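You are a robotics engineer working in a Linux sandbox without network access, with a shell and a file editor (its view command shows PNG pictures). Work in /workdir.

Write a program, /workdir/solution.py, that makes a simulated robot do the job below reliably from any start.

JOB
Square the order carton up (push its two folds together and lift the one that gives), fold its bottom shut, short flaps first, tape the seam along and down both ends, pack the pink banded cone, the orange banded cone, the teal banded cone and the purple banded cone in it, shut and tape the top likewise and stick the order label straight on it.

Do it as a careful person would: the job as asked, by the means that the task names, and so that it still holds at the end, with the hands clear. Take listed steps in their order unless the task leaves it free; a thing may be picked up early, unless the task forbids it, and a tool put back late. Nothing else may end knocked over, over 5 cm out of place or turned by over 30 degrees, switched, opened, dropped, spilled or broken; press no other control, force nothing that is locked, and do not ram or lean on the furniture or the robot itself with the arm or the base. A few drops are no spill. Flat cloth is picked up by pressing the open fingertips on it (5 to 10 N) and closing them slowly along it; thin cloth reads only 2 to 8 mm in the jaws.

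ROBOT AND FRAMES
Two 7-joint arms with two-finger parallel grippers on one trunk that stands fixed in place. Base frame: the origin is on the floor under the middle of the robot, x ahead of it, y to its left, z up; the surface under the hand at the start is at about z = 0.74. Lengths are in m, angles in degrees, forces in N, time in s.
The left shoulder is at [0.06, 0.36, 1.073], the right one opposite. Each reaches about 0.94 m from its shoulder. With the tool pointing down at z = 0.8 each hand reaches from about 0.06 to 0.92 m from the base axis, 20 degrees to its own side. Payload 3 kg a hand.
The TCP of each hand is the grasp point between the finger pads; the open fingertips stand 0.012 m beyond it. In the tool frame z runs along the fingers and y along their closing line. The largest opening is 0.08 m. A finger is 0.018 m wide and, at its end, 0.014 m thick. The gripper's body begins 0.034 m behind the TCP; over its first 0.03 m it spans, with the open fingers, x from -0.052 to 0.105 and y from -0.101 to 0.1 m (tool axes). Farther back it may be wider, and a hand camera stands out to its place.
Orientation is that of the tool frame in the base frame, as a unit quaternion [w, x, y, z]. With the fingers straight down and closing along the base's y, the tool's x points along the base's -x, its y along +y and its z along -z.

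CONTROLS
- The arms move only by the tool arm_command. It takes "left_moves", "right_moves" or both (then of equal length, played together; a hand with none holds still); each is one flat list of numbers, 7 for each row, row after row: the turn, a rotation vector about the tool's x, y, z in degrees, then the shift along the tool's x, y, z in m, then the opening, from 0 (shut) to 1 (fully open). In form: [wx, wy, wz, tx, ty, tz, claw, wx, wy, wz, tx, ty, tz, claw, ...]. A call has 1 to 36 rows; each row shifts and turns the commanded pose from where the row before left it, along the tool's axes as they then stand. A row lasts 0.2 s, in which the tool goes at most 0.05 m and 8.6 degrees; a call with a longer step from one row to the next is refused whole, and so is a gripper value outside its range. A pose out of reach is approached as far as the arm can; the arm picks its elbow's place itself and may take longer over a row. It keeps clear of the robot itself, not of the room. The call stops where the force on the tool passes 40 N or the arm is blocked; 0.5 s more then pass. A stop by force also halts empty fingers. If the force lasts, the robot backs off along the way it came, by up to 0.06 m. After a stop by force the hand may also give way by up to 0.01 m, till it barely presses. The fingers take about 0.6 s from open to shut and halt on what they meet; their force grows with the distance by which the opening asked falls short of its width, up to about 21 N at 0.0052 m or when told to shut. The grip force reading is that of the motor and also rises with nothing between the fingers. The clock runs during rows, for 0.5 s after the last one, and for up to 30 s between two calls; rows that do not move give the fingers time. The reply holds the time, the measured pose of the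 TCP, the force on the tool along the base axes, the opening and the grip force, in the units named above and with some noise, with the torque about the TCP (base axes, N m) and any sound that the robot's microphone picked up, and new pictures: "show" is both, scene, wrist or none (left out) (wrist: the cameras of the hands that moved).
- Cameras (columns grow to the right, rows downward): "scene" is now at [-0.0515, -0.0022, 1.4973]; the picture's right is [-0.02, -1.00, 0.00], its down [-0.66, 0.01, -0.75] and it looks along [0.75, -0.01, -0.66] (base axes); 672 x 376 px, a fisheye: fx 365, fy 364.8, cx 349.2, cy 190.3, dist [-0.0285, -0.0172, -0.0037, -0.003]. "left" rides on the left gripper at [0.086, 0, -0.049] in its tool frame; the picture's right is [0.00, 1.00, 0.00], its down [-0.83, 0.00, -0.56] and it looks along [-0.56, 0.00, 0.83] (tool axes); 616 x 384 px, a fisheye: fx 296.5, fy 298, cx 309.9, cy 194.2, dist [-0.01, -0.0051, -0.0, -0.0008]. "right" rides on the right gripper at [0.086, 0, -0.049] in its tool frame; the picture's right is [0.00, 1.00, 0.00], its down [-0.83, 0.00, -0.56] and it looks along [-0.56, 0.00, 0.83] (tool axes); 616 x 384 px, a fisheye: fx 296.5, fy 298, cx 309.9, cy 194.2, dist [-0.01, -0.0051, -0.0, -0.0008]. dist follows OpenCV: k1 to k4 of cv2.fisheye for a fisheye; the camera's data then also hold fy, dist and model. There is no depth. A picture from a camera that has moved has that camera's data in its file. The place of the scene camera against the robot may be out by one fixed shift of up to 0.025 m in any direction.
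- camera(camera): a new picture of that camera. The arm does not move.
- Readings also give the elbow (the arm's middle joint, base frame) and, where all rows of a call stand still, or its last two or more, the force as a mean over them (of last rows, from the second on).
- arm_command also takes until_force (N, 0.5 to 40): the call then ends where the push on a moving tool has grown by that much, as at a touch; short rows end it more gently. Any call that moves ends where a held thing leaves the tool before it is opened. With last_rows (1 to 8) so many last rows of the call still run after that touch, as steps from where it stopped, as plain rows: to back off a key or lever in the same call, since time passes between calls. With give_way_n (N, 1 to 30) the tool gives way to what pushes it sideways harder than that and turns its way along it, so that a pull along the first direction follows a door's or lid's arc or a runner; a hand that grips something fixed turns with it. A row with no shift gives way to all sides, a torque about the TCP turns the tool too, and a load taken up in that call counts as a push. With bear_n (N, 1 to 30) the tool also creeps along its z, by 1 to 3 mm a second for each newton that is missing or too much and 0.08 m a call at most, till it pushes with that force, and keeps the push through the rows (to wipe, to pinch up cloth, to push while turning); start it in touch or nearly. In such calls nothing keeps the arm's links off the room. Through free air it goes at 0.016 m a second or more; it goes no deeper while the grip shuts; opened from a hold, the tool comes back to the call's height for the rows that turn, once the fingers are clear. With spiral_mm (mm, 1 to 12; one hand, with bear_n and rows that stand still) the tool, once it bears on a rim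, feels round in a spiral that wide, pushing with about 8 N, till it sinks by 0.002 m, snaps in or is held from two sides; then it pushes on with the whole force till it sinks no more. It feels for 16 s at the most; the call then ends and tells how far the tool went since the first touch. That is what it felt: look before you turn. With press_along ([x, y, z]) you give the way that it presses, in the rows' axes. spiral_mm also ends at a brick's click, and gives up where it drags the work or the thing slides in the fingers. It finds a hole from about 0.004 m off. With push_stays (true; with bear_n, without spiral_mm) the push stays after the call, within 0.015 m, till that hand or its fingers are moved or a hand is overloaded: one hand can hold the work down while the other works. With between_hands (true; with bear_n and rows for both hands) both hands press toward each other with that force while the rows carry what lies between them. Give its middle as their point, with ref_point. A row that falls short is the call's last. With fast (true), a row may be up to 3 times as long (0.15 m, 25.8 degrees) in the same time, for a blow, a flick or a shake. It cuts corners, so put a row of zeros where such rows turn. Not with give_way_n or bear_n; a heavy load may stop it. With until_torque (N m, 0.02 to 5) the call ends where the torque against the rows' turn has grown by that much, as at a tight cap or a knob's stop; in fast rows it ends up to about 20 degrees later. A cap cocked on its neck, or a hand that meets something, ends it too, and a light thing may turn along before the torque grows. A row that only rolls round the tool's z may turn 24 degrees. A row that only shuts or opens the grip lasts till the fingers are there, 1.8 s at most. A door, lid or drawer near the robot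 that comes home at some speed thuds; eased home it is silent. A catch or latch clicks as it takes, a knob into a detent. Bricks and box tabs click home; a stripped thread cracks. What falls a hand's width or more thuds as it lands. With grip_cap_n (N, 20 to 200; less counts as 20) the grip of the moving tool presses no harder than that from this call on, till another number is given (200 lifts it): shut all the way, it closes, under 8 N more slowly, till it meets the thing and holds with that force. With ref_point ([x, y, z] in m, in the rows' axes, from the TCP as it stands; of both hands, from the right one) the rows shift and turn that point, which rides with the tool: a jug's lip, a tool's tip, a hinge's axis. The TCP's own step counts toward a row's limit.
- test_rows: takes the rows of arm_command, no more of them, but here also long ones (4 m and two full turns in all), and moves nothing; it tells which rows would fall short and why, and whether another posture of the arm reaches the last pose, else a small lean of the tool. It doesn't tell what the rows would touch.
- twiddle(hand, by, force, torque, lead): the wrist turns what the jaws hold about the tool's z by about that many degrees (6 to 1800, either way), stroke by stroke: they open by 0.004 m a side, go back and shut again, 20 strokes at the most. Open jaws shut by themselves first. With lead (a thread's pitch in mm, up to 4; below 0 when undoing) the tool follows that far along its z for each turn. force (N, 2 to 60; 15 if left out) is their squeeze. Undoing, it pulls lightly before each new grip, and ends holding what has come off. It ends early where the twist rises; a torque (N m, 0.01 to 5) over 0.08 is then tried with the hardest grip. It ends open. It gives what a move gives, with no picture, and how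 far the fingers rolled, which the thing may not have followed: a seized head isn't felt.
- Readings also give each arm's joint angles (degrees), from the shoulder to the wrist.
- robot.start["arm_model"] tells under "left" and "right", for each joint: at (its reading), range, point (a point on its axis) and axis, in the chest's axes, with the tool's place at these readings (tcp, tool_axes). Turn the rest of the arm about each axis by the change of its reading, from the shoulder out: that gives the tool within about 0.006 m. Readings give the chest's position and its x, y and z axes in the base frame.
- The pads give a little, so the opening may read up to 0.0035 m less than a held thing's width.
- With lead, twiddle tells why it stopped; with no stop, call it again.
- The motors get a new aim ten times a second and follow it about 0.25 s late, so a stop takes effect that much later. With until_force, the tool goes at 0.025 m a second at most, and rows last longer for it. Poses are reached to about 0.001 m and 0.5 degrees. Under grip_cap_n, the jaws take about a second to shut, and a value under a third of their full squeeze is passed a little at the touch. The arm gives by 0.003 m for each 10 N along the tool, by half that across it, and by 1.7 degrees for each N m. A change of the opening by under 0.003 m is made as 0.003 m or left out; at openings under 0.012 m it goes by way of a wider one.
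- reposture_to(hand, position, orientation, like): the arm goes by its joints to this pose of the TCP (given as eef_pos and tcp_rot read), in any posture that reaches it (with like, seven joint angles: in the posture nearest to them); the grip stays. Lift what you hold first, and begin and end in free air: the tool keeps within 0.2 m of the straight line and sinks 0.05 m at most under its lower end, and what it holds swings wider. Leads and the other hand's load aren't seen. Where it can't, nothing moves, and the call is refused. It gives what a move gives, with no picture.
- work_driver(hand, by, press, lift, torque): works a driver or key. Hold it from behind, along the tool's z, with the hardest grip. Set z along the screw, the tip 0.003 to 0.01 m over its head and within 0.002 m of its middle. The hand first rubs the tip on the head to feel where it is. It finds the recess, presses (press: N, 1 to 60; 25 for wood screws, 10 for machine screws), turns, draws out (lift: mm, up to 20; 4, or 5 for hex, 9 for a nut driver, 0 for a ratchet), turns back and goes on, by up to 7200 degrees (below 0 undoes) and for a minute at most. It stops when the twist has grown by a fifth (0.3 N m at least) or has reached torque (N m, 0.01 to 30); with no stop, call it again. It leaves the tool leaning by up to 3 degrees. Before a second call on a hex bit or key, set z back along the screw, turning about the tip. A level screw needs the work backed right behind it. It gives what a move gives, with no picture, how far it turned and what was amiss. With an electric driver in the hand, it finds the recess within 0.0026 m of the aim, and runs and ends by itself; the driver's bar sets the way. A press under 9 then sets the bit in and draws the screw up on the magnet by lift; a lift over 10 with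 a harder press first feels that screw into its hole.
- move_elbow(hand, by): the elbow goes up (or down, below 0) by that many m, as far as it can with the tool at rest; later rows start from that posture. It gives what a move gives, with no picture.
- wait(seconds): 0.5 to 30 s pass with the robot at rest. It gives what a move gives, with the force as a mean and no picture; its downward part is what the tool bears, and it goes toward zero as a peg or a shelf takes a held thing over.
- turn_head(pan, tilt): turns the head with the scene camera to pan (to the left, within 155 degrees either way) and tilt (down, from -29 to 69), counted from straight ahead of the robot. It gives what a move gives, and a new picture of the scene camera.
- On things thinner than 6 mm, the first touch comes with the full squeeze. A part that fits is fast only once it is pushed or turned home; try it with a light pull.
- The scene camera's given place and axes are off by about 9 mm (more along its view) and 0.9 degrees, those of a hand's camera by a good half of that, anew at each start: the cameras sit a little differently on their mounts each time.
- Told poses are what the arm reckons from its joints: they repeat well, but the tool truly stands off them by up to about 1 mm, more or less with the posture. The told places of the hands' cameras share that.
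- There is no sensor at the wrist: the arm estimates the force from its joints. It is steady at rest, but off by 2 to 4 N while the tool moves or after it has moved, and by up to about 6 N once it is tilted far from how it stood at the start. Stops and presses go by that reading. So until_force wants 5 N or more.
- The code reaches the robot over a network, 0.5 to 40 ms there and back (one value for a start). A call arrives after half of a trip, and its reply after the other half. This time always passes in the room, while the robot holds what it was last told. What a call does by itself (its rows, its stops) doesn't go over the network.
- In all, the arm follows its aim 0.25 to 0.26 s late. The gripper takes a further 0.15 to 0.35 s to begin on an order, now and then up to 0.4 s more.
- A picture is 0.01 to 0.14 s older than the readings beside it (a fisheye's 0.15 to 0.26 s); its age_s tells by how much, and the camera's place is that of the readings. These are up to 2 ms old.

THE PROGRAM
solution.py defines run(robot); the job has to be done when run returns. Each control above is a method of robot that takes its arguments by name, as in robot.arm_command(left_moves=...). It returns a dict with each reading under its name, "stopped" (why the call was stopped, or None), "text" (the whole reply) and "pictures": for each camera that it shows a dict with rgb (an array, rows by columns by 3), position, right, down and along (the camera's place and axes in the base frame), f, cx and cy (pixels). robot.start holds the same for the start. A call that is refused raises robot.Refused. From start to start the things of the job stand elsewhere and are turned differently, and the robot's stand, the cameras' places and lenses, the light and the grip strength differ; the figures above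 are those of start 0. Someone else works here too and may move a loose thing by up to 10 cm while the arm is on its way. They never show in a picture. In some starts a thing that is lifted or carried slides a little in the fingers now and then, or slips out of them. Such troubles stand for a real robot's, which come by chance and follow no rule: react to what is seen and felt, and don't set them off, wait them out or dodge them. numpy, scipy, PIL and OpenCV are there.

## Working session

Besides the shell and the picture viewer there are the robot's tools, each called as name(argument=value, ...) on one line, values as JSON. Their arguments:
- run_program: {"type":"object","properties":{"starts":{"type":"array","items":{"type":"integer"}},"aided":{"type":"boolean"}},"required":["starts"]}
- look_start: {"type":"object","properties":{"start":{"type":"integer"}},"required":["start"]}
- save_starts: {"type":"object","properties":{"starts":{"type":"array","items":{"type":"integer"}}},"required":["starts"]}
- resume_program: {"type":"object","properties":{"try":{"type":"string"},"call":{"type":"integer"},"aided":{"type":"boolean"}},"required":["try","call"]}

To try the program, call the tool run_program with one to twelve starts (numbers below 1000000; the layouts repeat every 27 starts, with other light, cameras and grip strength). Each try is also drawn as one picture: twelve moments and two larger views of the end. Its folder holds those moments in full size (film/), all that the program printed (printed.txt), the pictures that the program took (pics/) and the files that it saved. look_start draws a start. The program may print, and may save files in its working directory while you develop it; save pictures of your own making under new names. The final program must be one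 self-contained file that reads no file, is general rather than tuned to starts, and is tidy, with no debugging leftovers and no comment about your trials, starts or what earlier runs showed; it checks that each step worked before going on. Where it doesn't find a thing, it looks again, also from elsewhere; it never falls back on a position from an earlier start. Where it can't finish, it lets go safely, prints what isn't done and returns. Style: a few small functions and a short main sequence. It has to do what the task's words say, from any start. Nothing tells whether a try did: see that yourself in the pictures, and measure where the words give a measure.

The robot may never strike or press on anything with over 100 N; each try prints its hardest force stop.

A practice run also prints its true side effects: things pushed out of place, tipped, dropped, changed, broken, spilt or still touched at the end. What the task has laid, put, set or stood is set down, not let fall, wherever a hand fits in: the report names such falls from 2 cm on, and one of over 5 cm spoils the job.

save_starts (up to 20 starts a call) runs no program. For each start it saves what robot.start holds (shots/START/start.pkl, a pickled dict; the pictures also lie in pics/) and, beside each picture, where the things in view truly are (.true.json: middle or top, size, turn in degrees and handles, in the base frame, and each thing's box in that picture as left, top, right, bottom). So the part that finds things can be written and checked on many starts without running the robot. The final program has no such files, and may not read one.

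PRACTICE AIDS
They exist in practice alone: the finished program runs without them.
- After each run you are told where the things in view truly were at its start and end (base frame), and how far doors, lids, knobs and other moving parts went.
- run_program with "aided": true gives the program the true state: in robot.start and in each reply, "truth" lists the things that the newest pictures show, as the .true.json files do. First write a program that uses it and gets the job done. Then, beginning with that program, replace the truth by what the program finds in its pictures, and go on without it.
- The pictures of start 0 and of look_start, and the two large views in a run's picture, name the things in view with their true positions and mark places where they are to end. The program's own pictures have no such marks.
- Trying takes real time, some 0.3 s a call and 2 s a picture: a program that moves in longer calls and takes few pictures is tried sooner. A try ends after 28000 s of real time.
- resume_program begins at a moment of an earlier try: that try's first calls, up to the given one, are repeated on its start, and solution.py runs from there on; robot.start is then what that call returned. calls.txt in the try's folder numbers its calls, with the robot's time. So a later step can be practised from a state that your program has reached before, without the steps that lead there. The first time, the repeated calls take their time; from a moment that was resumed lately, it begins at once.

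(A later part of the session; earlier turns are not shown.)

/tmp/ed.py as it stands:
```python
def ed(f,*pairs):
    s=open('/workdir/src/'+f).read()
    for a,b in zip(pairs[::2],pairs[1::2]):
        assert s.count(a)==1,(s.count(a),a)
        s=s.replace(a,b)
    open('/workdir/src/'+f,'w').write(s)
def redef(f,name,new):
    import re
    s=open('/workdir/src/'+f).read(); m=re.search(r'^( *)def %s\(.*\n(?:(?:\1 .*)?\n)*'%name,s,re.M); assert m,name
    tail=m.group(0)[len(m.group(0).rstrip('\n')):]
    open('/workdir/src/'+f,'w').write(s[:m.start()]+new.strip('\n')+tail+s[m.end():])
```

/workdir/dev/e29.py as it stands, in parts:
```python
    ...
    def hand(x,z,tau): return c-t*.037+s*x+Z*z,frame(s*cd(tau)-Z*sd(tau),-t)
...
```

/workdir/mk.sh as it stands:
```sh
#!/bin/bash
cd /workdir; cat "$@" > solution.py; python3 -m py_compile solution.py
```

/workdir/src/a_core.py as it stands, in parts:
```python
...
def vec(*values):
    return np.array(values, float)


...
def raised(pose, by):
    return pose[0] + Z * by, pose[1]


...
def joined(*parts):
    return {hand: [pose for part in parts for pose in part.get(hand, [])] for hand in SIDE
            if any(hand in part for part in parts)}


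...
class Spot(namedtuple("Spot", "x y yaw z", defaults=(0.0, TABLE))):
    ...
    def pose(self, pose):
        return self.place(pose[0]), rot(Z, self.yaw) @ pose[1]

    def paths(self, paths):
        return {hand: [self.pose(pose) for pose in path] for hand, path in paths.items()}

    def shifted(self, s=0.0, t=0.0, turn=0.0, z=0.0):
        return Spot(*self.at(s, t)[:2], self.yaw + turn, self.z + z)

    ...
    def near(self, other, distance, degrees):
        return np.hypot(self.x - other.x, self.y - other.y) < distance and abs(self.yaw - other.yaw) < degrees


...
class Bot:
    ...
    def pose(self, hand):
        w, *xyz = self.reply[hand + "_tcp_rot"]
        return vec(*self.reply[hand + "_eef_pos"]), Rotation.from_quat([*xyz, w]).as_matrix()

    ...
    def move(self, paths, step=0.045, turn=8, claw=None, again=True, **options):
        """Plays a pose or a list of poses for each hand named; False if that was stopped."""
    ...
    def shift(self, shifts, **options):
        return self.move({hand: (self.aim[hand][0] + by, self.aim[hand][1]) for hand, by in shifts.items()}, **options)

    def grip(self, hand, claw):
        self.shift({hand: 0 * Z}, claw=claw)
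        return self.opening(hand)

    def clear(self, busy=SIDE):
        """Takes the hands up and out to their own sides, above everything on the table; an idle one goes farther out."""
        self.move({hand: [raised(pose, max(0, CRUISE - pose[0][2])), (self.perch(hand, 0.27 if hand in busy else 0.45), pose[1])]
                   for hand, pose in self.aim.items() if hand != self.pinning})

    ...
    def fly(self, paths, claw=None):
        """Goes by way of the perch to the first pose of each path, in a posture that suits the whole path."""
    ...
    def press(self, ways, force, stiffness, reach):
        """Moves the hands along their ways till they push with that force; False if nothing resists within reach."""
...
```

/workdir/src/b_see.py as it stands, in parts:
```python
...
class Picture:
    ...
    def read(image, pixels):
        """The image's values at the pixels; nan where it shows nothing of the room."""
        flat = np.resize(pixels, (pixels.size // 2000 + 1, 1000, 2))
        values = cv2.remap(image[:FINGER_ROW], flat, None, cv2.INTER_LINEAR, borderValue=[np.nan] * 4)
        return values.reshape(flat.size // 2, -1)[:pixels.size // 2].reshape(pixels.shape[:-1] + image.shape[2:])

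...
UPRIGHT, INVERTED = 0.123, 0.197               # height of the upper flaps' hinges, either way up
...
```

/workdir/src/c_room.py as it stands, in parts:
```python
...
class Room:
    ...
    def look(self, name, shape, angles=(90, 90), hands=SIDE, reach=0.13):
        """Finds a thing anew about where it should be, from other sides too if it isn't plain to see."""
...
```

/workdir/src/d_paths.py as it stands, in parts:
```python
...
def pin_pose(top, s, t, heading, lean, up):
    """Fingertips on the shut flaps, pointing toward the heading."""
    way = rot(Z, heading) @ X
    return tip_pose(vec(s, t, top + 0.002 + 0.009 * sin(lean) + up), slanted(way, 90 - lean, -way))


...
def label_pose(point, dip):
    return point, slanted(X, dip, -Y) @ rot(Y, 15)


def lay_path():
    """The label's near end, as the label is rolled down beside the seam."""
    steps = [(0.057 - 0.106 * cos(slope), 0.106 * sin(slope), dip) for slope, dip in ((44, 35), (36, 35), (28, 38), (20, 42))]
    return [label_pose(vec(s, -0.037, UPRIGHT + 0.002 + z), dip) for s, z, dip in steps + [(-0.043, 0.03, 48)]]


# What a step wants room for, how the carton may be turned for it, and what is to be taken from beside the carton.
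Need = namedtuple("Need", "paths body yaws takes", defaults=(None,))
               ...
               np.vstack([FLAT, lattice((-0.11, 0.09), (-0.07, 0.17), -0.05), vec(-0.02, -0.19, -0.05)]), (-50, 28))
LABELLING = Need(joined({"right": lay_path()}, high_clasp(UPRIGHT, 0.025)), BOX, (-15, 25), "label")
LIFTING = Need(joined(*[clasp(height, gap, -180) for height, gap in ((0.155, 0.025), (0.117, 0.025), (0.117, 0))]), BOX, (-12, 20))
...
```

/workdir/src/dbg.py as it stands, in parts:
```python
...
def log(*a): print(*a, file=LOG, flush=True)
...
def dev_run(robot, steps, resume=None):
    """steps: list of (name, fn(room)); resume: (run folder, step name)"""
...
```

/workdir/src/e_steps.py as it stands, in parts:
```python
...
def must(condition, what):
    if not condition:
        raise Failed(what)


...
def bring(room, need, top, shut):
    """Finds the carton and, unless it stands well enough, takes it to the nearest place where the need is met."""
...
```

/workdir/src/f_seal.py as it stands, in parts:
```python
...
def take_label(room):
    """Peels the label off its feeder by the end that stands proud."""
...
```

View /workdir/runs/106_start3008/see.png

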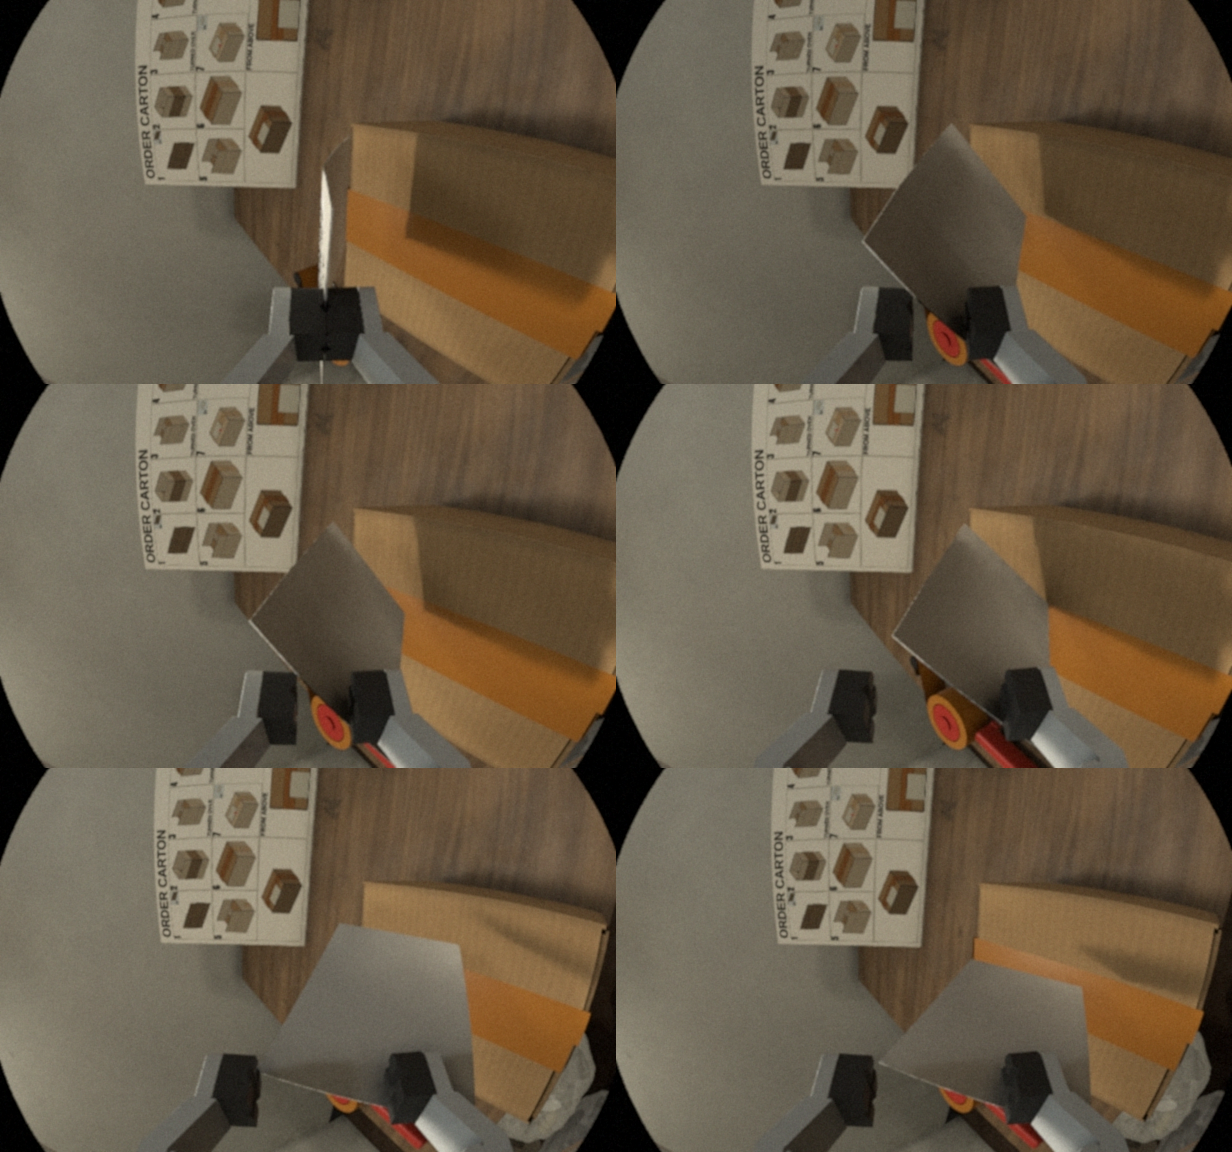

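```bash
cd /workdir && cat /tmp/ed.py; cat /tmp/res.sh; cat src/dbg.py; cat /tmp/t_lab.py; cat /tmp/evs.sh; ls runs | tail -15
```

```text
def ed(f,*pairs):
    s=open('/workdir/src/'+f).read()
    for a,b in zip(pairs[::2],pairs[1::2]):
        assert s.count(a)==1,(s.count(a),a)
        s=s.replace(a,b)
    open('/workdir/src/'+f,'w').write(s)
def redef(f,name,new):
    import re
    s=open('/workdir/src/'+f).read(); m=re.search(r'^( *)def %s\(.*\n(?:(?:\1 .*)?\n)*'%name,s,re.M); assert m,name
    tail=m.group(0)[len(m.group(0).rstrip('\n')):]
    open('/workdir/src/'+f,'w').write(s[:m.start()]+new.strip('\n')+tail+s[m.end():])
#!/bin/bash
# usage: res.sh steps-file run step   -> builds solution.py for a resume, prints the call number
cd /workdir; sed "s/dev_run(robot, STEPS)/dev_run(robot, STEPS, ('$2', '$3'))/" $1 > /tmp/t_res.py; ./mk.sh src/[a-z]_*.py src/dbg.py /tmp/t_res.py; grep "===== $3" runs/$2/log.txt

# ---- debugging
import pickle, sys, time, os, traceback
np.set_printoptions(precision=4, suppress=True, linewidth=220)
TRUTH = {}; SEEN = {}; LOG = open('log.txt', 'w'); NPIC = [0]; NCALL = [0]
def log(*a): print(*a, file=LOG, flush=True)
def where(k=2):
    f = sys._getframe(k); names = []
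    while f and f.f_code.co_name != 'run':
        if f.f_code.co_name not in ('call', 'dcall', 'move', 'shift', 'dmove', '<lambda>', '<listcomp>', '<dictcomp>', 'dev_run', 'dlocate', 'dplan', 'grip', '<genexpr>'): names.append(f.f_code.co_name)
        f = f.f_back
    return '/'.join(names[::-1][-2:])
_move, _call, _picture, _locate, _plan = Bot.move, Bot.call, Bot.picture, locate, Room.plan
fmt = lambda s: '%.0f,%.0f,%.1f' % (s[0] * 1000, s[1] * 1000, s[2])
def note(rep):
    for t in rep.get('truth') or []:
        if isinstance(t, dict): TRUTH[t['name']] = t
def dcall(self, control, **a):
    NCALL[0] += 1
    try: r = _call(self, control, **a)
    except Exception as e: log('REFUSED', where(), control, str(e)[:150]); raise
    for l in self.reply['text'].split('\n'):
        if 'out of reach' in l: log('  SHORT', where(), l[:6], l[l.find('row'):][:110])
    if control == 'reposture_to' and (self.reply['stopped'] or np.abs(np.subtract(a['like'], self.reply[a['hand'] + '_joint angles'])).max() > 25):
        log('  swing', a['hand'], np.round(a['like']), 'got', np.round(self.reply[a['hand'] + '_joint angles']), self.reply['stopped'] or '')
    return r
def dmove(self, paths, *a, **k):
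    r = _move(self, paths, *a, **k); rep = self.reply; w = where(); s = '[%d %.0f] %s' % (NCALL[0], rep['clock'], w); bad = not r
    for h, path in paths.items():
        q, Q = path[-1] if isinstance(path, list) else path; p, R = self.pose(h)
        ang = np.degrees(np.linalg.norm(Rotation.from_matrix(R.T @ Q).as_rotvec()))
        s += ' | %s %s e%s a%.0f F%s o%.0f' % (h[0], ','.join('%.0f' % v for v in p * 1000), ','.join('%.0f' % v for v in (p - q) * 1000), ang, ','.join('%.0f' % v for v in self.force(h)), self.opening(h) * 1000)
        if ('run_tape' in w or 'roll' in w) and h == 'left': s += ' T%.2f O%.1f' % (vec(*rep['left_torque']) @ R[:, 2], self.opening(h) * 1000)
        if ang > 4 or np.linalg.norm(p - q) > .015: s += ' !q' + ','.join('%.0f' % v for v in rep[h + '_joint angles']); bad = True
    heard = [l[:60] for l in rep['text'].split('\n') if l.startswith('heard')]
    if bad or heard or not ('fly' in w or 'clear' in w.split('/')[-1:] or 'survey' in w): log(s.replace('-0,', '0,').replace('-0 ', '0 '), ('STOP ' + rep['stopped'][:70]) if rep['stopped'] else '', *heard)
    return r
def dpicture(self, hand):
    self.call('wait', seconds=0.5); NCALL[0] += 1
    rep = self.robot.camera(camera=hand); data = rep['pictures'][hand]; TRUTH.clear(); note(rep); NPIC[0] += 1
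    for n, t in TRUTH.items():
        if n in ('order label', 'label feeder', 'red tape gun') or 'banded cone' in n:
            v = vec(*t['centre'], t.get('yaw', 0) / 1000 * ('cone' not in n), t.get('tilt', 0) / 1000) * 1000
            if n in SEEN and np.abs(v - SEEN[n]).max() > 4 and not (n == 'red tape gun' and self.opening('left') < .03): log('  MOVED', where(), n, np.round(SEEN[n]), np.round(v))
            if not (n == 'red tape gun' and self.opening('left') < .03): SEEN[n] = v
    pickle.dump(dict(data=data, mount=self.mount[hand], white=self.white[hand], truth=dict(TRUTH), hand=hand), open('p%03d_%s_%s.pkl' % (NPIC[0], where().replace('/', '.'), hand), 'wb'))
    p = Picture(data, self.mount[hand], self.white[hand]); p.truth = dict(TRUTH); p.n = NPIC[0]; return p
def true_carton(T):
    P = {k: np.array(t['centre'] if 'wall' in n else t['pivot']) for k in ('left', 'right', 'front', 'back') for n, t in T.items() if n.startswith('order carton ' + k) and ('flap' in n or 'centre' in t)}
    A = [unit(t['axis']) for n, t in T.items() if 'flap' in n and n.split()[2] in ('front', 'back')]
    C = [(P[a] + P[b]) / 2 for a, b in (('left', 'right'), ('front', 'back')) if a in P and b in P]
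    return fmt([*C[-1][:2], (np.degrees(np.arctan2(A[0][1], A[0][0])) + 60) % 180 - 60]) if C and A else '?'
def dlocate(pictures, shape, guess, spread, angles=(0, 0)):
    f = _locate(pictures, shape, guess, spread, angles); T = {}
    for p in pictures: T.update(getattr(p, 'truth', {}))
    w = where(); c = 'carton' if any('card' == k for k in shape(0).patches) else ''
    log('  fit', w, [getattr(p, 'n', 0) for p in pictures if hasattr(p, 'n')], *shape(0).patches, fmt(f.spot), 'a%.0f c%.2f s%.2f' % f[1:], 'guess', fmt(guess), *(['true', true_carton(T), ' '.join('%s=%.0f' % (''.join(x[0] for x in n[13:].split()), t['now']) for n, t in sorted(T.items()) if 'now' in t and abs(t['now']) > 1.5)] if c and T else []))
    if hasattr(pictures[0], 'n'): pickle.dump(dict(pics=[p.n for p in pictures], lines=[f.spot.place(l) for l in shape(f.angle).lines], fit=(tuple(f.spot), *f[1:]), guess=tuple(guess), spread=spread, angles=angles, shape=(shape.__qualname__.split('.')[0], {k: c.cell_contents for k, c in zip(shape.__code__.co_freevars, shape.__closure__ or ()) if k in ('top', 'out')})), open('f%03d.pkl' % pictures[-1].n, 'wb'))
    return f
def dplan(self, *a):
    s, c = _plan(self, *a); log('  plan', where(), fmt(s), 'cost %.2f here %.2f' % (c(s), c(self.spots['carton']))); return s, c
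Bot.move, Bot.call, Bot.picture, locate, Room.plan = dmove, dcall, dpicture, dlocate, dplan
_slip = gun_slip
def gun_slip(bot):
    r = _slip(bot); log('  slip %.1f mm %.1f deg grip %.1f' % (r['slide'] * 1000, r['droop'], bot.reply['left_finger_force'])); return r
_taped = taped
def taped(room, pictures, points):
    r = _taped(room, pictures, points); P = room.spots['carton'].place(points + Y * .006)
    log('  taped', where(), [p.n for p in pictures], r, ''.join('%d' % min(9, v * 10) for v in np.nan_to_num([p.sample(P, 'tape') for p in pictures]).max(0)))
    pickle.dump((pictures[0].n, tuple(room.spots['carton']), points), open('tape%03d.pkl' % pictures[0].n, 'wb')); return r
_attempts = attempts; ONCE = []
def attempts(what, count=3):
    for k in _attempts(what, count):
        if k > ('could not be slid' in what or 'would not stay' in what or 'brought' in what): log('AGAIN', what)
        if k and any(w in what for w in ONCE): raise Failed('debug stop')
        yield k
def dev_run(robot, steps, resume=None):
    """steps: list of (name, fn(room)); resume: (run folder, step name)"""
    if resume:
        st = pickle.load(open('/workdir/runs/%s/st_%s.pkl' % resume, 'rb')); start = dict(robot.start)
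        robot.start.update({k: v for k, v in pickle.load(open('/workdir/shots/0/start.pkl', 'rb')).items() if k not in start})
    bot = Bot(robot); room = Room(bot)
    if resume:
        bot.aim, bot.claw, bot.mount, bot.white, NCALL[0], NPIC[0] = st['bot']; room.spots = {k: Spot(*v) for k, v in st['spots'].items()}; room.__dict__.update(st['more']); room.gun_place = room.spots['gun']
        steps = steps[[n for n, _ in steps].index(resume[1]):]
    for name, fn in steps:
        pickle.dump(dict(bot=(bot.aim, bot.claw, bot.mount, bot.white, NCALL[0], NPIC[0]), spots={k: tuple(v) for k, v in room.spots.items()}, more={k: v for k, v in room.__dict__.items() if k in ('angle',)}), open('st_%s.pkl' % name, 'wb'))
        log('=====', name, 'after call', NCALL[0])
        try: fn(room)
        except Exception as e: log(traceback.format_exc()[-500:]); print('FAILED', name, repr(e)[:100]); return
KEYS = 'find bench open stand square short bottom flip splay pack top label'.split()
STEPS = [(k, f) for k, (_, f) in zip(KEYS, STEPS)] + [('end', let_go)]
from PIL import Image
SHOTS = []
_m2 = Bot.move
def m2(self, paths, *a, **k):
    r = _m2(self, paths, *a, **k)
    if sys._getframe(1).f_code.co_name == 'stick_label' or sys._getframe(3).f_code.co_name == 'stick_label' and sys._getframe(2).f_code.co_name == 'grip':
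        self.robot.wait(seconds=0.5)
        rep = self.robot.camera(camera='left'); t = [t for t in rep.get('truth') or [] if isinstance(t, dict) and t['name'] == 'order label']; log(t)
        P = Picture(rep['pictures']['left'], np.zeros(6), 0); u, v = P.pixels(vec(*CEN, .89))
        SHOTS.append(Image.fromarray(rep['pictures']['left']['rgb']).crop((u - 154, v - 96, u + 154, v + 96)).resize((616, 384)))
        im = Image.new('RGB', (1232, 1152))
        for i, s in enumerate(SHOTS[:6]): im.paste(s, (616 * (i % 2), 384 * (i // 2)))
        im.save('see.png')
    return r
Bot.move = m2
_tl = take_label; CEN = [0, 0]
def take_label(room):
    _tl(room); c = room.spots['carton']; CEN[:] = c.at(0, -.037)[:2]
    room.bot.pinning = 'right'
    room.bot.fly({'left': view_pose(c.at(0.02, .17, .2), c.at(0, -.037, .14), -Z) if 0 else view_pose(c.at(0.03, .16, .24), c.at(0, -.037, .15), Z)})
    room.bot.pinning = None
def run(robot): dev_run(robot, STEPS)
#!/bin/bash
for r in /workdir/runs/$1_start*; do r=${r##*/}; echo "== $r $(head -3 /workdir/runs/$r/printed.txt | cut -c1-200)"; /tmp/ev.sh $r "" "taped.*False" | grep -vE "swing_up.*changed by|MOVED stick_label|carry.*changed by|open_out/press" | uniq | cut -c1-170 | head -${2:-14}; done
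100_start213
101_start2997
101_start2998
101_start2999
101_start3000
101_start3001
101_start3003
101_start3005
101_start3006
101_start3008
102_start3008
103_start3008
104_start3008
105_start3008
106_start3008
```

```bash
cd /workdir && grep -n "blotch\|locate\|FAIL\|stop\|STOP" runs/101_start3001/log.txt | cut -c1-220 | tail -40
```

```text
19:[31 48] clear_bench/put_cone | r 524,-600,815 e-1,0,1 a0 F1,2,-2 o35 STOP stopped in row 2 (right hand): the force on the tool changed by as muc
41:[61 97] clear_bench/put_cone | r 445,-670,816 e0,0,2 a0 F0,2,1 o33 STOP stopped in row 2 (right hand): the force on the tool changed by as muc
88:[138 247] stand_up/swing_up | r 556,-24,1006 e1,0,16 a0 F2,2,0 o3 !q38,19,-2,101,-8,72,-32 STOP stopped in row 1 (right hand): the force on the tool changed by as muc
187:[344 573] turn_over/flip | l 487,87,824 e0,8,5 a0 F5,2,-2 o80 | r 521,-94,825 e4,-10,6 a0 F3,-2,2 o80 STOP stopped in row 1 (right hand): the force on the tool changed by as muc
200:[380 638] pick_cone/lift_cone | r 564,-700,942 e-1,0,1 a0 F1,0,0 o15 STOP stopped in row 3 (right hand): the held thing left the tool; the comma heard: thud
210:  swing right [-28. -26.  -1. 146.  79.  77.  62.] got [-18. -21.  22. 125.   7.  79.  -8.] stopped (right hand): the held thing left the tool; the commanded pose is now the measured one
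216:[459 771] recover_cone/lift_cone | r 638,-271,783 e0,0,21 a0 F0,2,-1 o68 !q11,36,-2,112,2,40,-183 STOP stopped in row 2 (right hand): the force on the tool changed by as muc
222:[492 827] recover_cone/lift_cone | r 638,-272,783 e0,-1,17 a0 F1,1,1 o68 !q10,36,-1,112,0,40,-183 STOP stopped in row 2 (right hand): the force on the tool changed by as muc
228:[525 882] recover_cone/lift_cone | r 638,-271,783 e0,-1,13 a0 F1,1,0 o68 STOP stopped in row 2 (right hand): the force on the tool changed by as muc
```

```bash
cd /workdir && exec python3 - <<'E'
exec(open('/tmp/ed.py').read())
ed('d_paths.py', '''# What a step wants room for''', '''def dab_pose(s, up=0.0):
    """The left fingertips on the label, leaning away from the right hand."""
    return pin_pose(UPRIGHT, s, -0.037, -120, 30, up + 0.002)


# What a step wants room for''',
'''LABELLING = Need(joined({"right": lay_path()}, high_clasp''', '''LABELLING = Need(joined({"right": lay_path(), "left": [dab_pose(0.04)]}, high_clasp''')
redef('f_seal.py', 'stick_label', '''
def dab(bot, spot, s):
    """Presses the label on under the left fingertips."""
    bot.move({"left": [raised(bot.aim["left"], 0.02), *(spot.pose(dab_pose(s, up)) for up in (0.015, 0))]}, step=0.01)
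    must(bot.press({"left": -Z}, 12, 3000, 0.02), "the label could not be pressed on")


def stick_label(room):
    """Rolls the label down beside the top's tape and holds it there while the finger that it sticks to is drawn away."""
    bot = room.bot
    spot = bring(room, LABELLING, UPRIGHT, shut=True)
    take_label(room)
    lay = lay_path()
    bot.move(spot.paths({"right": [raised(lay[0], 0.07), raised(lay[0], 0.02)]}), step=0.02, turn=4)
    bot.move(spot.paths({"right": lay}), step=0.005)
    bot.pinning = "right"
    point, axes = dab_pose(0.04, 0.02)
    bot.fly(spot.paths({"left": [(point - 0.14 * axes[:, 2], axes), dab_pose(0.04), dab_pose(-0.04)]}), claw=0)
    bot.move(spot.paths({"left": [(point, axes)]}), step=0.03)
    dab(bot, spot, 0.04)
    bot.pinning = "left"
    bot.grip("right", 0.2)
    away = [label_pose(vec(s, -0.037, UPRIGHT + z), dip) for s, z, dip in ((-0.055, 0.036, 52), (-0.075, 0.042, 55), (-0.1, 0.062, 55))]
    bot.move(spot.paths({"right": away}), step=0.005)
    bot.clear(())
    bot.pinning = None
    for s in (0, -0.04):
        dab(bot, spot, s)
    room.spots["label"] = spot.shifted(0, -0.037)
    stuck = room.look("label", stuck_shape).spot
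    must(stuck.near(spot.shifted(0, -0.037), 0.03, 6), "the label is not straight")
''')
E
```

```text
(no output)
```

```bash
cd /workdir && sed -n 195,230p runs/101_start3001/log.txt | cut -c1-200; /tmp/res.sh src/t1.py 101_start3008 label; for r in runs/101_start*; do echo $r $(grep "===== label" $r/log.txt); done
```

```text
===== pack after call 371
[375 631] pick_cone/approach | r 564,-700,880 e0,0,0 a0 F2,1,0 o68 
  fit pick_cone/approach [48] pink 564,-700,0.0 a0 c0.81 s0.67 guess 564,-700,0.0
[378 635] pick_cone/lift_cone | r 564,-700,827 e0,0,1 a0 F1,2,1 o68 
[379 636] pick_cone/lift_cone | r 564,-700,826 e0,0,0 a0 F2,2,1 o33 
[380 638] pick_cone/lift_cone | r 564,-700,942 e-1,0,1 a0 F1,0,0 o15 STOP stopped in row 3 (right hand): the held thing left the tool; the comma heard: thud
[381 639] pick_cone/lift_cone | r 564,-701,942 e0,-1,0 a0 F1,0,-1 o68 
[387 651] pack/overhead | r 499,-11,1110 e0,0,-1 a0 F1,0,-1 o68 
AGAIN the pink cone could not be packed
[414 686] recover_cone/overhead | r 510,-740,1042 e0,0,0 a0 F1,2,0 o80 
  fit cone_attempts/recover_cone [57, 58] pink white 510,-746,-137.4 a0 c0.89 s0.66 guess 510,-730,0.0
[420 698] cone_attempts/recover_cone | r 494,-761,848 e0,0,0 a0 F1,2,-1 o68 
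[421 703] recover_cone/lift_cone | r 494,-761,758 e1,0,0 a0 F1,2,1 o68 
[422 704] recover_cone/lift_cone | r 494,-761,758 e1,0,0 a0 F1,2,0 o34 
[423 706] recover_cone/lift_cone | r 494,-761,872 e0,0,-1 a0 F2,0,-2 o34 
  swing right [-28. -26.  -1. 146.  79.  77.  62.] got [-18. -21.  22. 125.   7.  79.  -8.] stopped (right hand): the held thing left the tool; the commanded pose is now the measured one
[427 720] recover_cone/put_cone | r 616,-706,950 e2,4,0 a0 F0,0,-1 o0 
AGAIN the pink cone could not be stood up again
[452 754] recover_cone/overhead | r 600,-292,1042 e0,-2,0 a0 F2,2,0 o80 
  fit cone_attempts/recover_cone [65, 66] pink white 616,-275,10.8 a0 c0.93 s0.68 guess 600,-280,0.0
[458 767] cone_attempts/recover_cone | r 638,-271,849 e0,0,1 a0 F1,1,0 o68 
[459 771] recover_cone/lift_cone | r 638,-271,783 e0,0,21 a0 F0,2,-1 o68 !q11,36,-2,112,2,40,-183 STOP stopped in row 2 (right hand): the force on the tool changed by as muc
[460 772] recover_cone/lift_cone | r 638,-271,783 e0,0,0 a0 F0,2,-1 o68 
AGAIN the pink cone could not be stood up again
[485 810] recover_cone/overhead | r 600,-292,1042 e0,-1,0 a0 F2,2,-2 o80 
  fit cone_attempts/recover_cone [73, 74] pink white 616,-275,11.5 a0 c0.91 s0.68 guess 600,-280,0.0
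[491 824] cone_attempts/recover_cone | r 638,-271,848 e0,0,0 a0 F1,1,-1 o68 
[492 827] recover_cone/lift_cone | r 638,-272,783 e0,-1,17 a0 F1,1,1 o68 !q10,36,-1,112,0,40,-183 STOP stopped in row 2 (right hand): the force on the tool changed by as muc
[493 828] recover_cone/lift_cone | r 638,-272,783 e0,0,0 a0 F0,0,1 o68 
AGAIN the pink cone could not be stood up again
[518 865] recover_cone/overhead | r 600,-292,1042 e0,-1,0 a0 F1,0,-1 o80 
  fit cone_attempts/recover_cone [81, 82] pink white 616,-275,11.2 a0 c0.90 s0.68 guess 600,-280,0.0
[524 878] cone_attempts/recover_cone | r 638,-271,848 e0,0,0 a0 F0,1,0 o68 
[525 882] recover_cone/lift_cone | r 638,-271,783 e0,-1,13 a0 F1,1,0 o68 STOP stopped in row 2 (right hand): the force on the tool changed by as muc
[526 882] recover_cone/lift_cone | r 638,-271,783 e0,0,0 a0 F0,1,0 o68 
olour)
===== label after call 647
runs/101_start2997 ===== label after call 616
runs/101_start2998 ===== label after call 731
runs/101_start2999 ===== label after call 614
runs/101_start3000 ===== label after call 635
runs/101_start3001
runs/101_start3003 ===== label after call 584
runs/101_start3005 ===== label after call 625
runs/101_start3006 ===== label after call 836
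runs/101_start3008 ===== label after call 647
```

resume_program(try="101_start3008", call=647)

```text
start 3008: the program ran to its end; ended at 1149 s after 46 calls; force stops 0; side effects: none; picture: runs/107_start3008/film.png
truly, at the start (base frame, m): pink banded cone middle [0.427, -0.252, 0.787], turned 176.0 degrees; order carton inside top [0.495, 0.058, 0.819], turned -60.0 degrees; orange banded cone middle [0.565, -0.37, 0.787], turned -93.0 degrees; teal banded cone middle [0.516, -0.248, 0.787], turned 4.0 degrees; purple banded cone middle [0.46, -0.337, 0.787], turned -170.0 degrees; order label middle [0.713, -0.316, 0.815], turned -71.0 degrees; order carton back bottom flap middle [0.532, -0.094, 0.751], turned to 0.0 degrees (shut 90.0, open 0.0); order carton back wall middle [0.617, -0.044, 0.751], turned to 178.0 degrees (shut 90.0, open 0.0); order carton left bottom flap middle [0.445, 0.064, 0.748], turned to 0.0 degrees (shut 90.0, open 0.0); order carton left wall middle [0.528, 0.112, 0.748], turned to 2.0 degrees (shut 90.0, open 0.0); order carton front bottom flap middle [0.457, 0.036, 0.742], turned to -0.0 degrees (shut 90.0, open 0.0); order carton back top flap middle [0.703, 0.005, 0.751], turned to 0.0 degrees (shut 90.0, open 0.0); order carton left top flap middle [0.61, 0.159, 0.748], turned to 0.0 degrees (shut 90.0, open 0.0); order carton front top flap middle [0.629, 0.135, 0.742], turned to -0.0 degrees (shut 90.0, open 0.0); label feeder middle [0.737, -0.308, 0.777], turned -71.0 degrees
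truly, at the end (base frame, m): order carton middle [0.482, 0.057, 0.802], turned 11.0 degrees; order label middle [0.509, -0.053, 0.865], turned -80.0 degrees; order carton back top flap middle [0.5, -0.057, 0.863], turned to 90.3 degrees (shut 90.0, open 0.0); order carton right top flap middle [0.562, -0.005, 0.859], turned to 90.0 degrees (shut 90.0, open 0.0); order carton front top flap middle [0.489, 0.019, 0.863], turned to 90.2 degrees (shut 90.0, open 0.0); order carton left top flap middle [0.427, -0.033, 0.859], turned to 90.0 degrees (shut 90.0, open 0.0); order carton back wall middle [0.507, -0.095, 0.802], turned to 88.4 degrees (shut 90.0, open 0.0); order carton left wall middle [0.39, -0.039, 0.802], turned to 91.6 degrees (shut 90.0, open 0.0); label feeder middle [0.737, -0.308, 0.777], turned -71.0 degrees; red tape gun middle [0.615, 0.289, 0.769], turned 0.0 degrees; leaflet middle [0.965, -0.087, 0.873], turned -87.0 degrees
truly, parts that move: order carton back bottom flap turns from 90 (shut) to 0 (open) degrees: 0 at the start, 0 to 90 on the way, 90 at the end; order carton back wall turns from 90 (shut) to 0 (open) degrees: 178 at the start, 88.4 to 178 on the way, 88.4 at the end; order carton left bottom flap turns from 90 (shut) to 0 (open) degrees: 0 at the start, 0 to 0 on the way, 0 at the end; order carton left wall turns from 90 (shut) to 0 (open) degrees: 2 at the start, 2 to 91.6 on the way, 91.6 at the end; order carton front bottom flap turns from 90 (shut) to 0 (open) degrees: -0 at the start, -0 to -0 on the way, -0 at the end; order carton back top flap turns from 90 (shut) to 0 (open) degrees: 0 at the start, 0 to 90.3 on the way, 90.3 at the end; order carton left top flap turns from 90 (shut) to 0 (open) degrees: 0 at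 the start, 0 to 90 on the way, 90 at the end; order carton front top flap turns from 90 (shut) to 0 (open) degrees: -0 at the start, -0 to 90.3 on the way, 90.2 at the end
FAILED label Failed('the label could not be pressed on')
```

```bash
cd /workdir && cat runs/107_start3008/log.txt | cut -c1-260
```

```text
===== label after call 647
  fit bring/look [90, 91] card 497,-19,9.6 a-15 c1.00 s0.50 guess 496,-18,9.6
  plan stick_label/bring 504,-19,8.6 cost 0.04 here 0.05
[659 1098] take_label/approach | r 606,-354,922 e0,0,0 a0 F-2,0,3 o32 
  fit take_label/approach [92] white slate 711,-317,18.8 a0 c1.00 s0.79 guess 713,-318,18.7
[662 1100] stick_label/take_label | r 614,-350,822 e1,0,0 a0 F-2,2,2 o32 
[663 1103] stick_label/take_label | r 661,-335,822 e0,-1,0 a0 F-4,1,2 o32 
[664 1104] stick_label/take_label | r 660,-336,826 e-2,-1,4 a1 F-9,-4,11 o5 
[665 1107] stick_label/take_label | r 633,-344,872 e0,0,0 a0 F-1,2,0 o0 
[666 1110] stick_label/take_label | r 614,-352,1012 e1,-1,0 a0 F-3,0,1 o0 
[669 1116] stick_label | r 484,-59,958 e0,-1,-1 a0 F-2,1,3 o0 
[670 1119] stick_label | r 461,-63,896 e1,-1,1 a0 F-1,1,7 o0 
[674 1128] stick_label | l 544,-42,902 e0,0,0 a0 F0,0,1 o0 
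[675 1130] stick_label/dab | l 545,-43,882 e0,0,0 a0 F2,0,2 o0 
[676 1130] dab/press | l 545,-43,880 e1,0,2 a0 F-1,0,5 o0 
[677 1131] dab/press | l 545,-43,880 e1,0,5 a0 F-4,1,12 o0 
[678 1132] dab/press | l 545,-43,880 e1,0,6 a0 F-4,1,14 o0 
[679 1133] stick_label | r 461,-63,895 e0,-1,0 a0 F-3,-2,3 o16 
[680 1137] stick_label | r 404,-72,925 e0,-1,0 a0 F-2,3,2 o16 
  SHORT stick_label/clear right  row 2 (row 2: the arm would meet the other arm; short by 0.022 m and 0.0 degrees)
  SHORT stick_label/clear right  row 1 (row 1: the arm would meet the other arm; short by 0.041 m and 0.0 degrees)
[682 1138] stick_label/clear | r 405,-75,986 e-95,375,-194 a0 F-2,0,3 o16 !q129,-57,-72,150,-93,88,10 
[682 1138] stick_label/clear | r 405,-75,986 e-95,375,-194 a0 F-2,0,3 o16 !q129,-57,-72,150,-93,88,10 
  SHORT stick_label/dab left h row 6 (row 6: the arm would meet the other arm; short by 0.008 m and 0.0 degrees)
  SHORT stick_label/dab left h row 1 (row 1: the arm would meet the other arm; short by 0.007 m and 0.0 degrees)
[684 1142] stick_label/dab | l 521,-47,896 e16,3,14 a0 F3,-1,1 o0 !q67,28,-33,115,62,51,-117 
[684 1142] stick_label/dab | l 521,-47,896 e16,3,14 a0 F3,-1,1 o0 !q67,28,-33,115,62,51,-117 
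[685 1143] dab/press | l 521,-47,892 e0,0,0 a0 F0,1,2 o0 
  SHORT dab/press left h row 1 (row 1: the arm would meet the other arm; short by 0.004 m and 0.0 degrees)
  SHORT dab/press left h row 1 (row 1: the arm would meet the other arm; short by 0.004 m and 0.0 degrees)
[687 1145] dab/press | l 521,-47,892 e0,0,4 a0 F0,0,1 o0 
[687 1145] dab/press | l 521,-47,892 e0,0,4 a0 F0,0,1 o0 
  SHORT dab/press left h row 1 (row 1: the arm would meet the other arm; short by 0.004 m and 0.0 degrees)
  SHORT dab/press left h row 1 (row 1: the arm would meet the other arm; short by 0.004 m and 0.0 degrees)
[689 1146] dab/press | l 521,-47,892 e0,0,4 a0 F0,0,2 o0 
[689 1146] dab/press | l 521,-47,892 e0,0,4 a0 F0,0,2 o0 
  SHORT dab/press left h row 1 (row 1: the arm would meet the other arm; short by 0.004 m and 0.0 degrees)
  SHORT dab/press left h row 1 (row 1: the arm would meet the other arm; short by 0.004 m and 0.0 degrees)
[691 1147] dab/press | l 521,-47,892 e0,0,4 a0 F0,0,2 o0 
[691 1147] dab/press | l 521,-47,892 e0,0,4 a0 F0,0,2 o0 
  SHORT dab/press left h row 1 (row 1: the arm would meet the other arm; short by 0.004 m and 0.0 degrees)
  SHORT dab/press left h row 1 (row 1: the arm would meet the other arm; short by 0.004 m and 0.0 degrees)
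[693 1149] dab/press | l 521,-47,892 e0,0,4 a0 F0,0,1 o0 
[693 1149] dab/press | l 521,-47,892 e0,0,4 a0 F0,0,1 o0 
File "solution.py", line 1681, in dev_run
    try: fn(room)
         ~~^^^^^^
  File "solution.py", line 1542, in stick_label
    dab(bot, spot, s)
    ~~~^^^^^^^^^^^^^^
  File "solution.py", line 1519, in dab
    must(bot.press({"left": -Z}, 12, 3000, 0.02), "the label could not be pressed on")
    ~~~~^^^^^^^^^^^^^^^^^^^^^^^^^^^^^^^^^^^^^^^^^^^^^^^^^^^^^^^^^^^^^^^^^^^^^^^^^^^^^^
  File "solution.py", line 964, in must
    raise Failed(what)
<run_path>.Failed: the label could not be pressed on
```

View /workdir/runs/107_start3008/film.png

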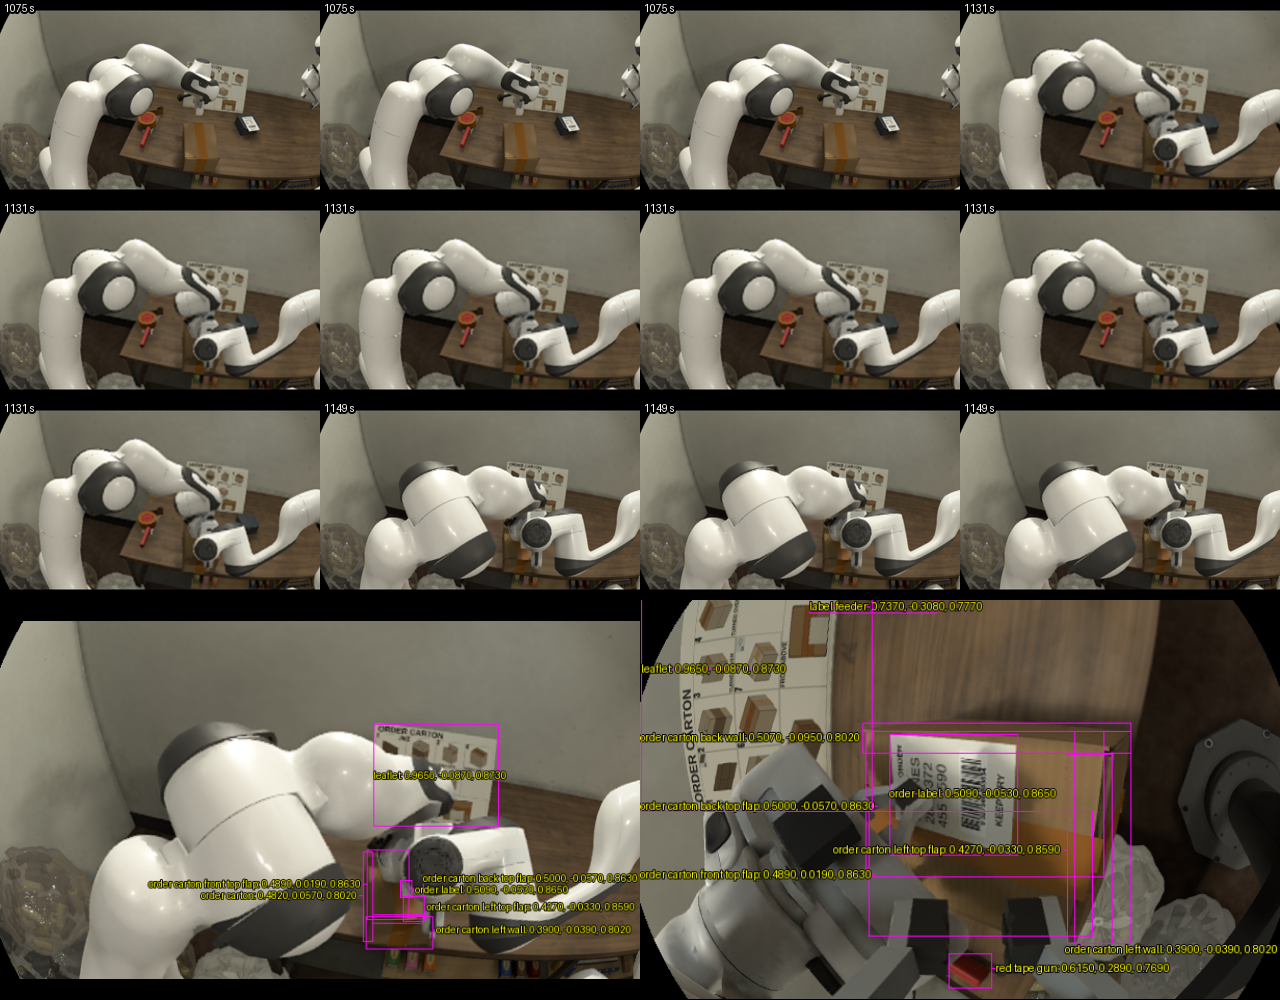

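```bash
cd /workdir && python3 - <<'E'
exec(open('/tmp/ed.py').read())
ed('f_seal.py', '''    must(bot.press({"left": -Z}, 12, 3000, 0.02), "the label could not be pressed on")''', '''    bot.press({"left": -Z}, 12, 3000, 0.02)''',
'''    bot.clear(())
''', '''    bot.shift({"right": Z * 0.05 - spot.t * 0.2})
''')
E
cat > /tmp/t_lab4.py <<'E'
KEYS = 'find bench open stand square short bottom flip splay pack top label'.split()
STEPS = [(k, f) for k, (_, f) in zip(KEYS, STEPS)] + [('end', let_go)]
_dab = dab
def dab(bot, spot, s):
    _dab(bot, spot, s)
    if s > 0.02:
        R = bot.aim['left'][1]
        for d in (-spot.s, -spot.t):
            t = bot.robot.test_rows(left_moves=[0, 0, 0, *map(float, R.T @ d * 0.003), 0] * 20)['text']; log('TEST', t[:200])
def run(robot): dev_run(robot, STEPS)
E
/tmp/res.sh /tmp/t_lab4.py 101_start3008 label; grep -h "take_label | r" runs/10[01]_start*/log.txt | awk 'NR%5==3' | cut -c1-120
```

```text
===== label after call 647
[649 1136] stick_label/take_label | r 733,-342,829 e1,0,7 a1 F-4,1,14 o4 
[639 1145] stick_label/take_label | r 731,-342,830 e0,0,8 a1 F-5,-2,15 o3 
[713 1261] stick_label/take_label | r 736,-99,828 e-2,0,6 a1 F-4,-2,12 o4 
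[652 1173] stick_label/take_label | r 719,-182,831 e0,0,9 a2 F-8,-4,20 o2 
[820 1367] stick_label/take_label | r 696,-102,832 e1,-1,10 a2 F-5,-5,18 o2 
[649 1128] stick_label/take_label | r 628,-153,828 e0,0,6 a1 F-5,-1,15 o4 
[764 1290] stick_label/take_label | r 623,-126,827 e-1,0,5 a1 F-2,-6,9 o5 
[647 1108] stick_label/take_label | r 605,-120,831 e0,-1,9 a2 F-2,-4,19 o2 
[668 1184] stick_label/take_label | r 715,-80,831 e1,1,9 a1 F-4,0,14 o2 
[601 1051] stick_label/take_label | r 689,-159,831 e0,0,9 a1 F0,-4,16 o3 
[642 1099] stick_label/take_label | r 742,-203,828 e-2,0,6 a1 F-10,-4,9 o3 
[853 1469] stick_label/take_label | r 688,-187,833 e2,1,11 a2 F-6,-8,18 o1 
[664 1102] stick_label/take_label | r 662,-335,826 e0,0,4 a1 F-4,-1,14 o6 
```

resume_program(try="101_start3008", call=647)

```text
start 3008: the program ran to its end; ended at 1165 s after 54 calls; force stops 0; side effects: none; picture: runs/108_start3008/film.png
truly, at the start (base frame, m): pink banded cone middle [0.427, -0.252, 0.787], turned 176.0 degrees; order carton inside top [0.495, 0.058, 0.819], turned -60.0 degrees; orange banded cone middle [0.565, -0.37, 0.787], turned -93.0 degrees; teal banded cone middle [0.516, -0.248, 0.787], turned 4.0 degrees; purple banded cone middle [0.46, -0.337, 0.787], turned -170.0 degrees; order label middle [0.713, -0.316, 0.815], turned -71.0 degrees; order carton back bottom flap middle [0.532, -0.094, 0.751], turned to 0.0 degrees (shut 90.0, open 0.0); order carton back wall middle [0.617, -0.044, 0.751], turned to 178.0 degrees (shut 90.0, open 0.0); order carton left bottom flap middle [0.445, 0.064, 0.748], turned to 0.0 degrees (shut 90.0, open 0.0); order carton left wall middle [0.528, 0.112, 0.748], turned to 2.0 degrees (shut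 90.0, open 0.0); order carton front bottom flap middle [0.457, 0.036, 0.742], turned to -0.0 degrees (shut 90.0, open 0.0); order carton back top flap middle [0.703, 0.005, 0.751], turned to 0.0 degrees (shut 90.0, open 0.0); order carton left top flap middle [0.61, 0.159, 0.748], turned to 0.0 degrees (shut 90.0, open 0.0); order carton front top flap middle [0.629, 0.135, 0.742], turned to -0.0 degrees (shut 90.0, open 0.0); label feeder middle [0.737, -0.308, 0.777], turned -71.0 degrees
truly, at the end (base frame, m): order carton middle [0.481, 0.057, 0.802], turned 11.0 degrees; order label middle [0.506, -0.052, 0.866], turned -81.0 degrees; order carton back top flap middle [0.499, -0.057, 0.863], turned to 90.3 degrees (shut 90.0, open 0.0); order carton front top flap middle [0.489, 0.02, 0.863], turned to 90.2 degrees (shut 90.0, open 0.0); order carton left top flap middle [0.426, -0.032, 0.859], turned to 90.0 degrees (shut 90.0, open 0.0); order carton back wall middle [0.506, -0.094, 0.802], turned to 88.4 degrees (shut 90.0, open 0.0); order carton right top flap middle [0.561, -0.004, 0.859], turned to 90.0 degrees (shut 90.0, open 0.0); red tape gun middle [0.615, 0.289, 0.769], turned 0.0 degrees
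truly, parts that move: order carton back bottom flap turns from 90 (shut) to 0 (open) degrees: 0 at the start, 0 to 90 on the way, 90 at the end; order carton back wall turns from 90 (shut) to 0 (open) degrees: 178 at the start, 88.4 to 178 on the way, 88.4 at the end; order carton left bottom flap turns from 90 (shut) to 0 (open) degrees: 0 at the start, 0 to 0 on the way, 0 at the end; order carton left wall turns from 90 (shut) to 0 (open) degrees: 2 at the start, 2 to 91.6 on the way, 91.6 at the end; order carton front bottom flap turns from 90 (shut) to 0 (open) degrees: -0 at the start, -0 to -0 on the way, -0 at the end; order carton back top flap turns from 90 (shut) to 0 (open) degrees: 0 at the start, 0 to 90.3 on the way, 90.3 at the end; order carton left top flap turns from 90 (shut) to 0 (open) degrees: 0 at the start, 0 to 90 on the way, 90 at the end; order carton front top flap turns from 90 (shut) to 0 (open) degrees: -0 at the start, -0 to 90.3 on the way, 90.2 at the end
```

```bash
cd /workdir && sed -n 12,60p runs/108_start3008/log.txt | cut -c1-260
```

```text
[670 1118] stick_label | r 460,-63,895 e0,-1,0 a0 F-3,-3,8 o0 
[674 1126] stick_label | l 545,-42,902 e1,0,0 a0 F-1,-2,1 o0 
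[675 1129] dab/dab | l 544,-43,882 e-1,0,1 a0 F2,-1,1 o0 
[676 1129] dab/press | l 545,-43,880 e1,0,2 a0 F1,0,6 o0 
[677 1130] dab/press | l 545,-43,880 e1,0,5 a0 F1,0,10 o0 
[678 1131] dab/press | l 545,-43,880 e1,0,6 a0 F0,0,12 o0 
TEST every row is in reach
TEST every row is in reach
[679 1132] stick_label | r 460,-63,895 e0,-1,0 a0 F-1,-1,2 o16 
[680 1135] stick_label | r 404,-72,924 e0,-1,-1 a0 F-3,0,2 o16 
[681 1138] stick_label | r 438,-270,975 e0,-1,0 a0 F-2,1,2 o16 
[682 1140] dab/dab | l 505,-49,882 e1,0,0 a0 F0,-1,1 o0 
[683 1141] dab/press | l 505,-50,880 e0,0,2 a0 F-1,0,6 o0 
[684 1142] dab/press | l 505,-50,880 e0,0,4 a0 F-2,1,10 o0 
[685 1142] dab/press | l 505,-50,880 e0,0,5 a0 F-2,1,12 o0 
[686 1144] dab/dab | l 465,-57,882 e0,-1,0 a0 F0,0,1 o0 
[687 1145] dab/press | l 466,-57,880 e0,-1,2 a0 F-2,0,7 o0 
[688 1146] dab/press | l 466,-57,880 e0,-1,4 a0 F-3,0,10 o0 
[689 1147] dab/press | l 466,-57,880 e0,-1,5 a0 F-4,0,13 o0 
  fit stick_label/look [94, 95] white 505,-53,9.2 a90 c1.00 s0.74 guess 503,-55,9.7
===== end after call 697
[698 1163] let_go | l 490,130,1187 e0,0,0 a0 F0,-1,-1 o48 | r 490,-240,1186 e-1,0,0 a0 F-1,2,4 o48 
```

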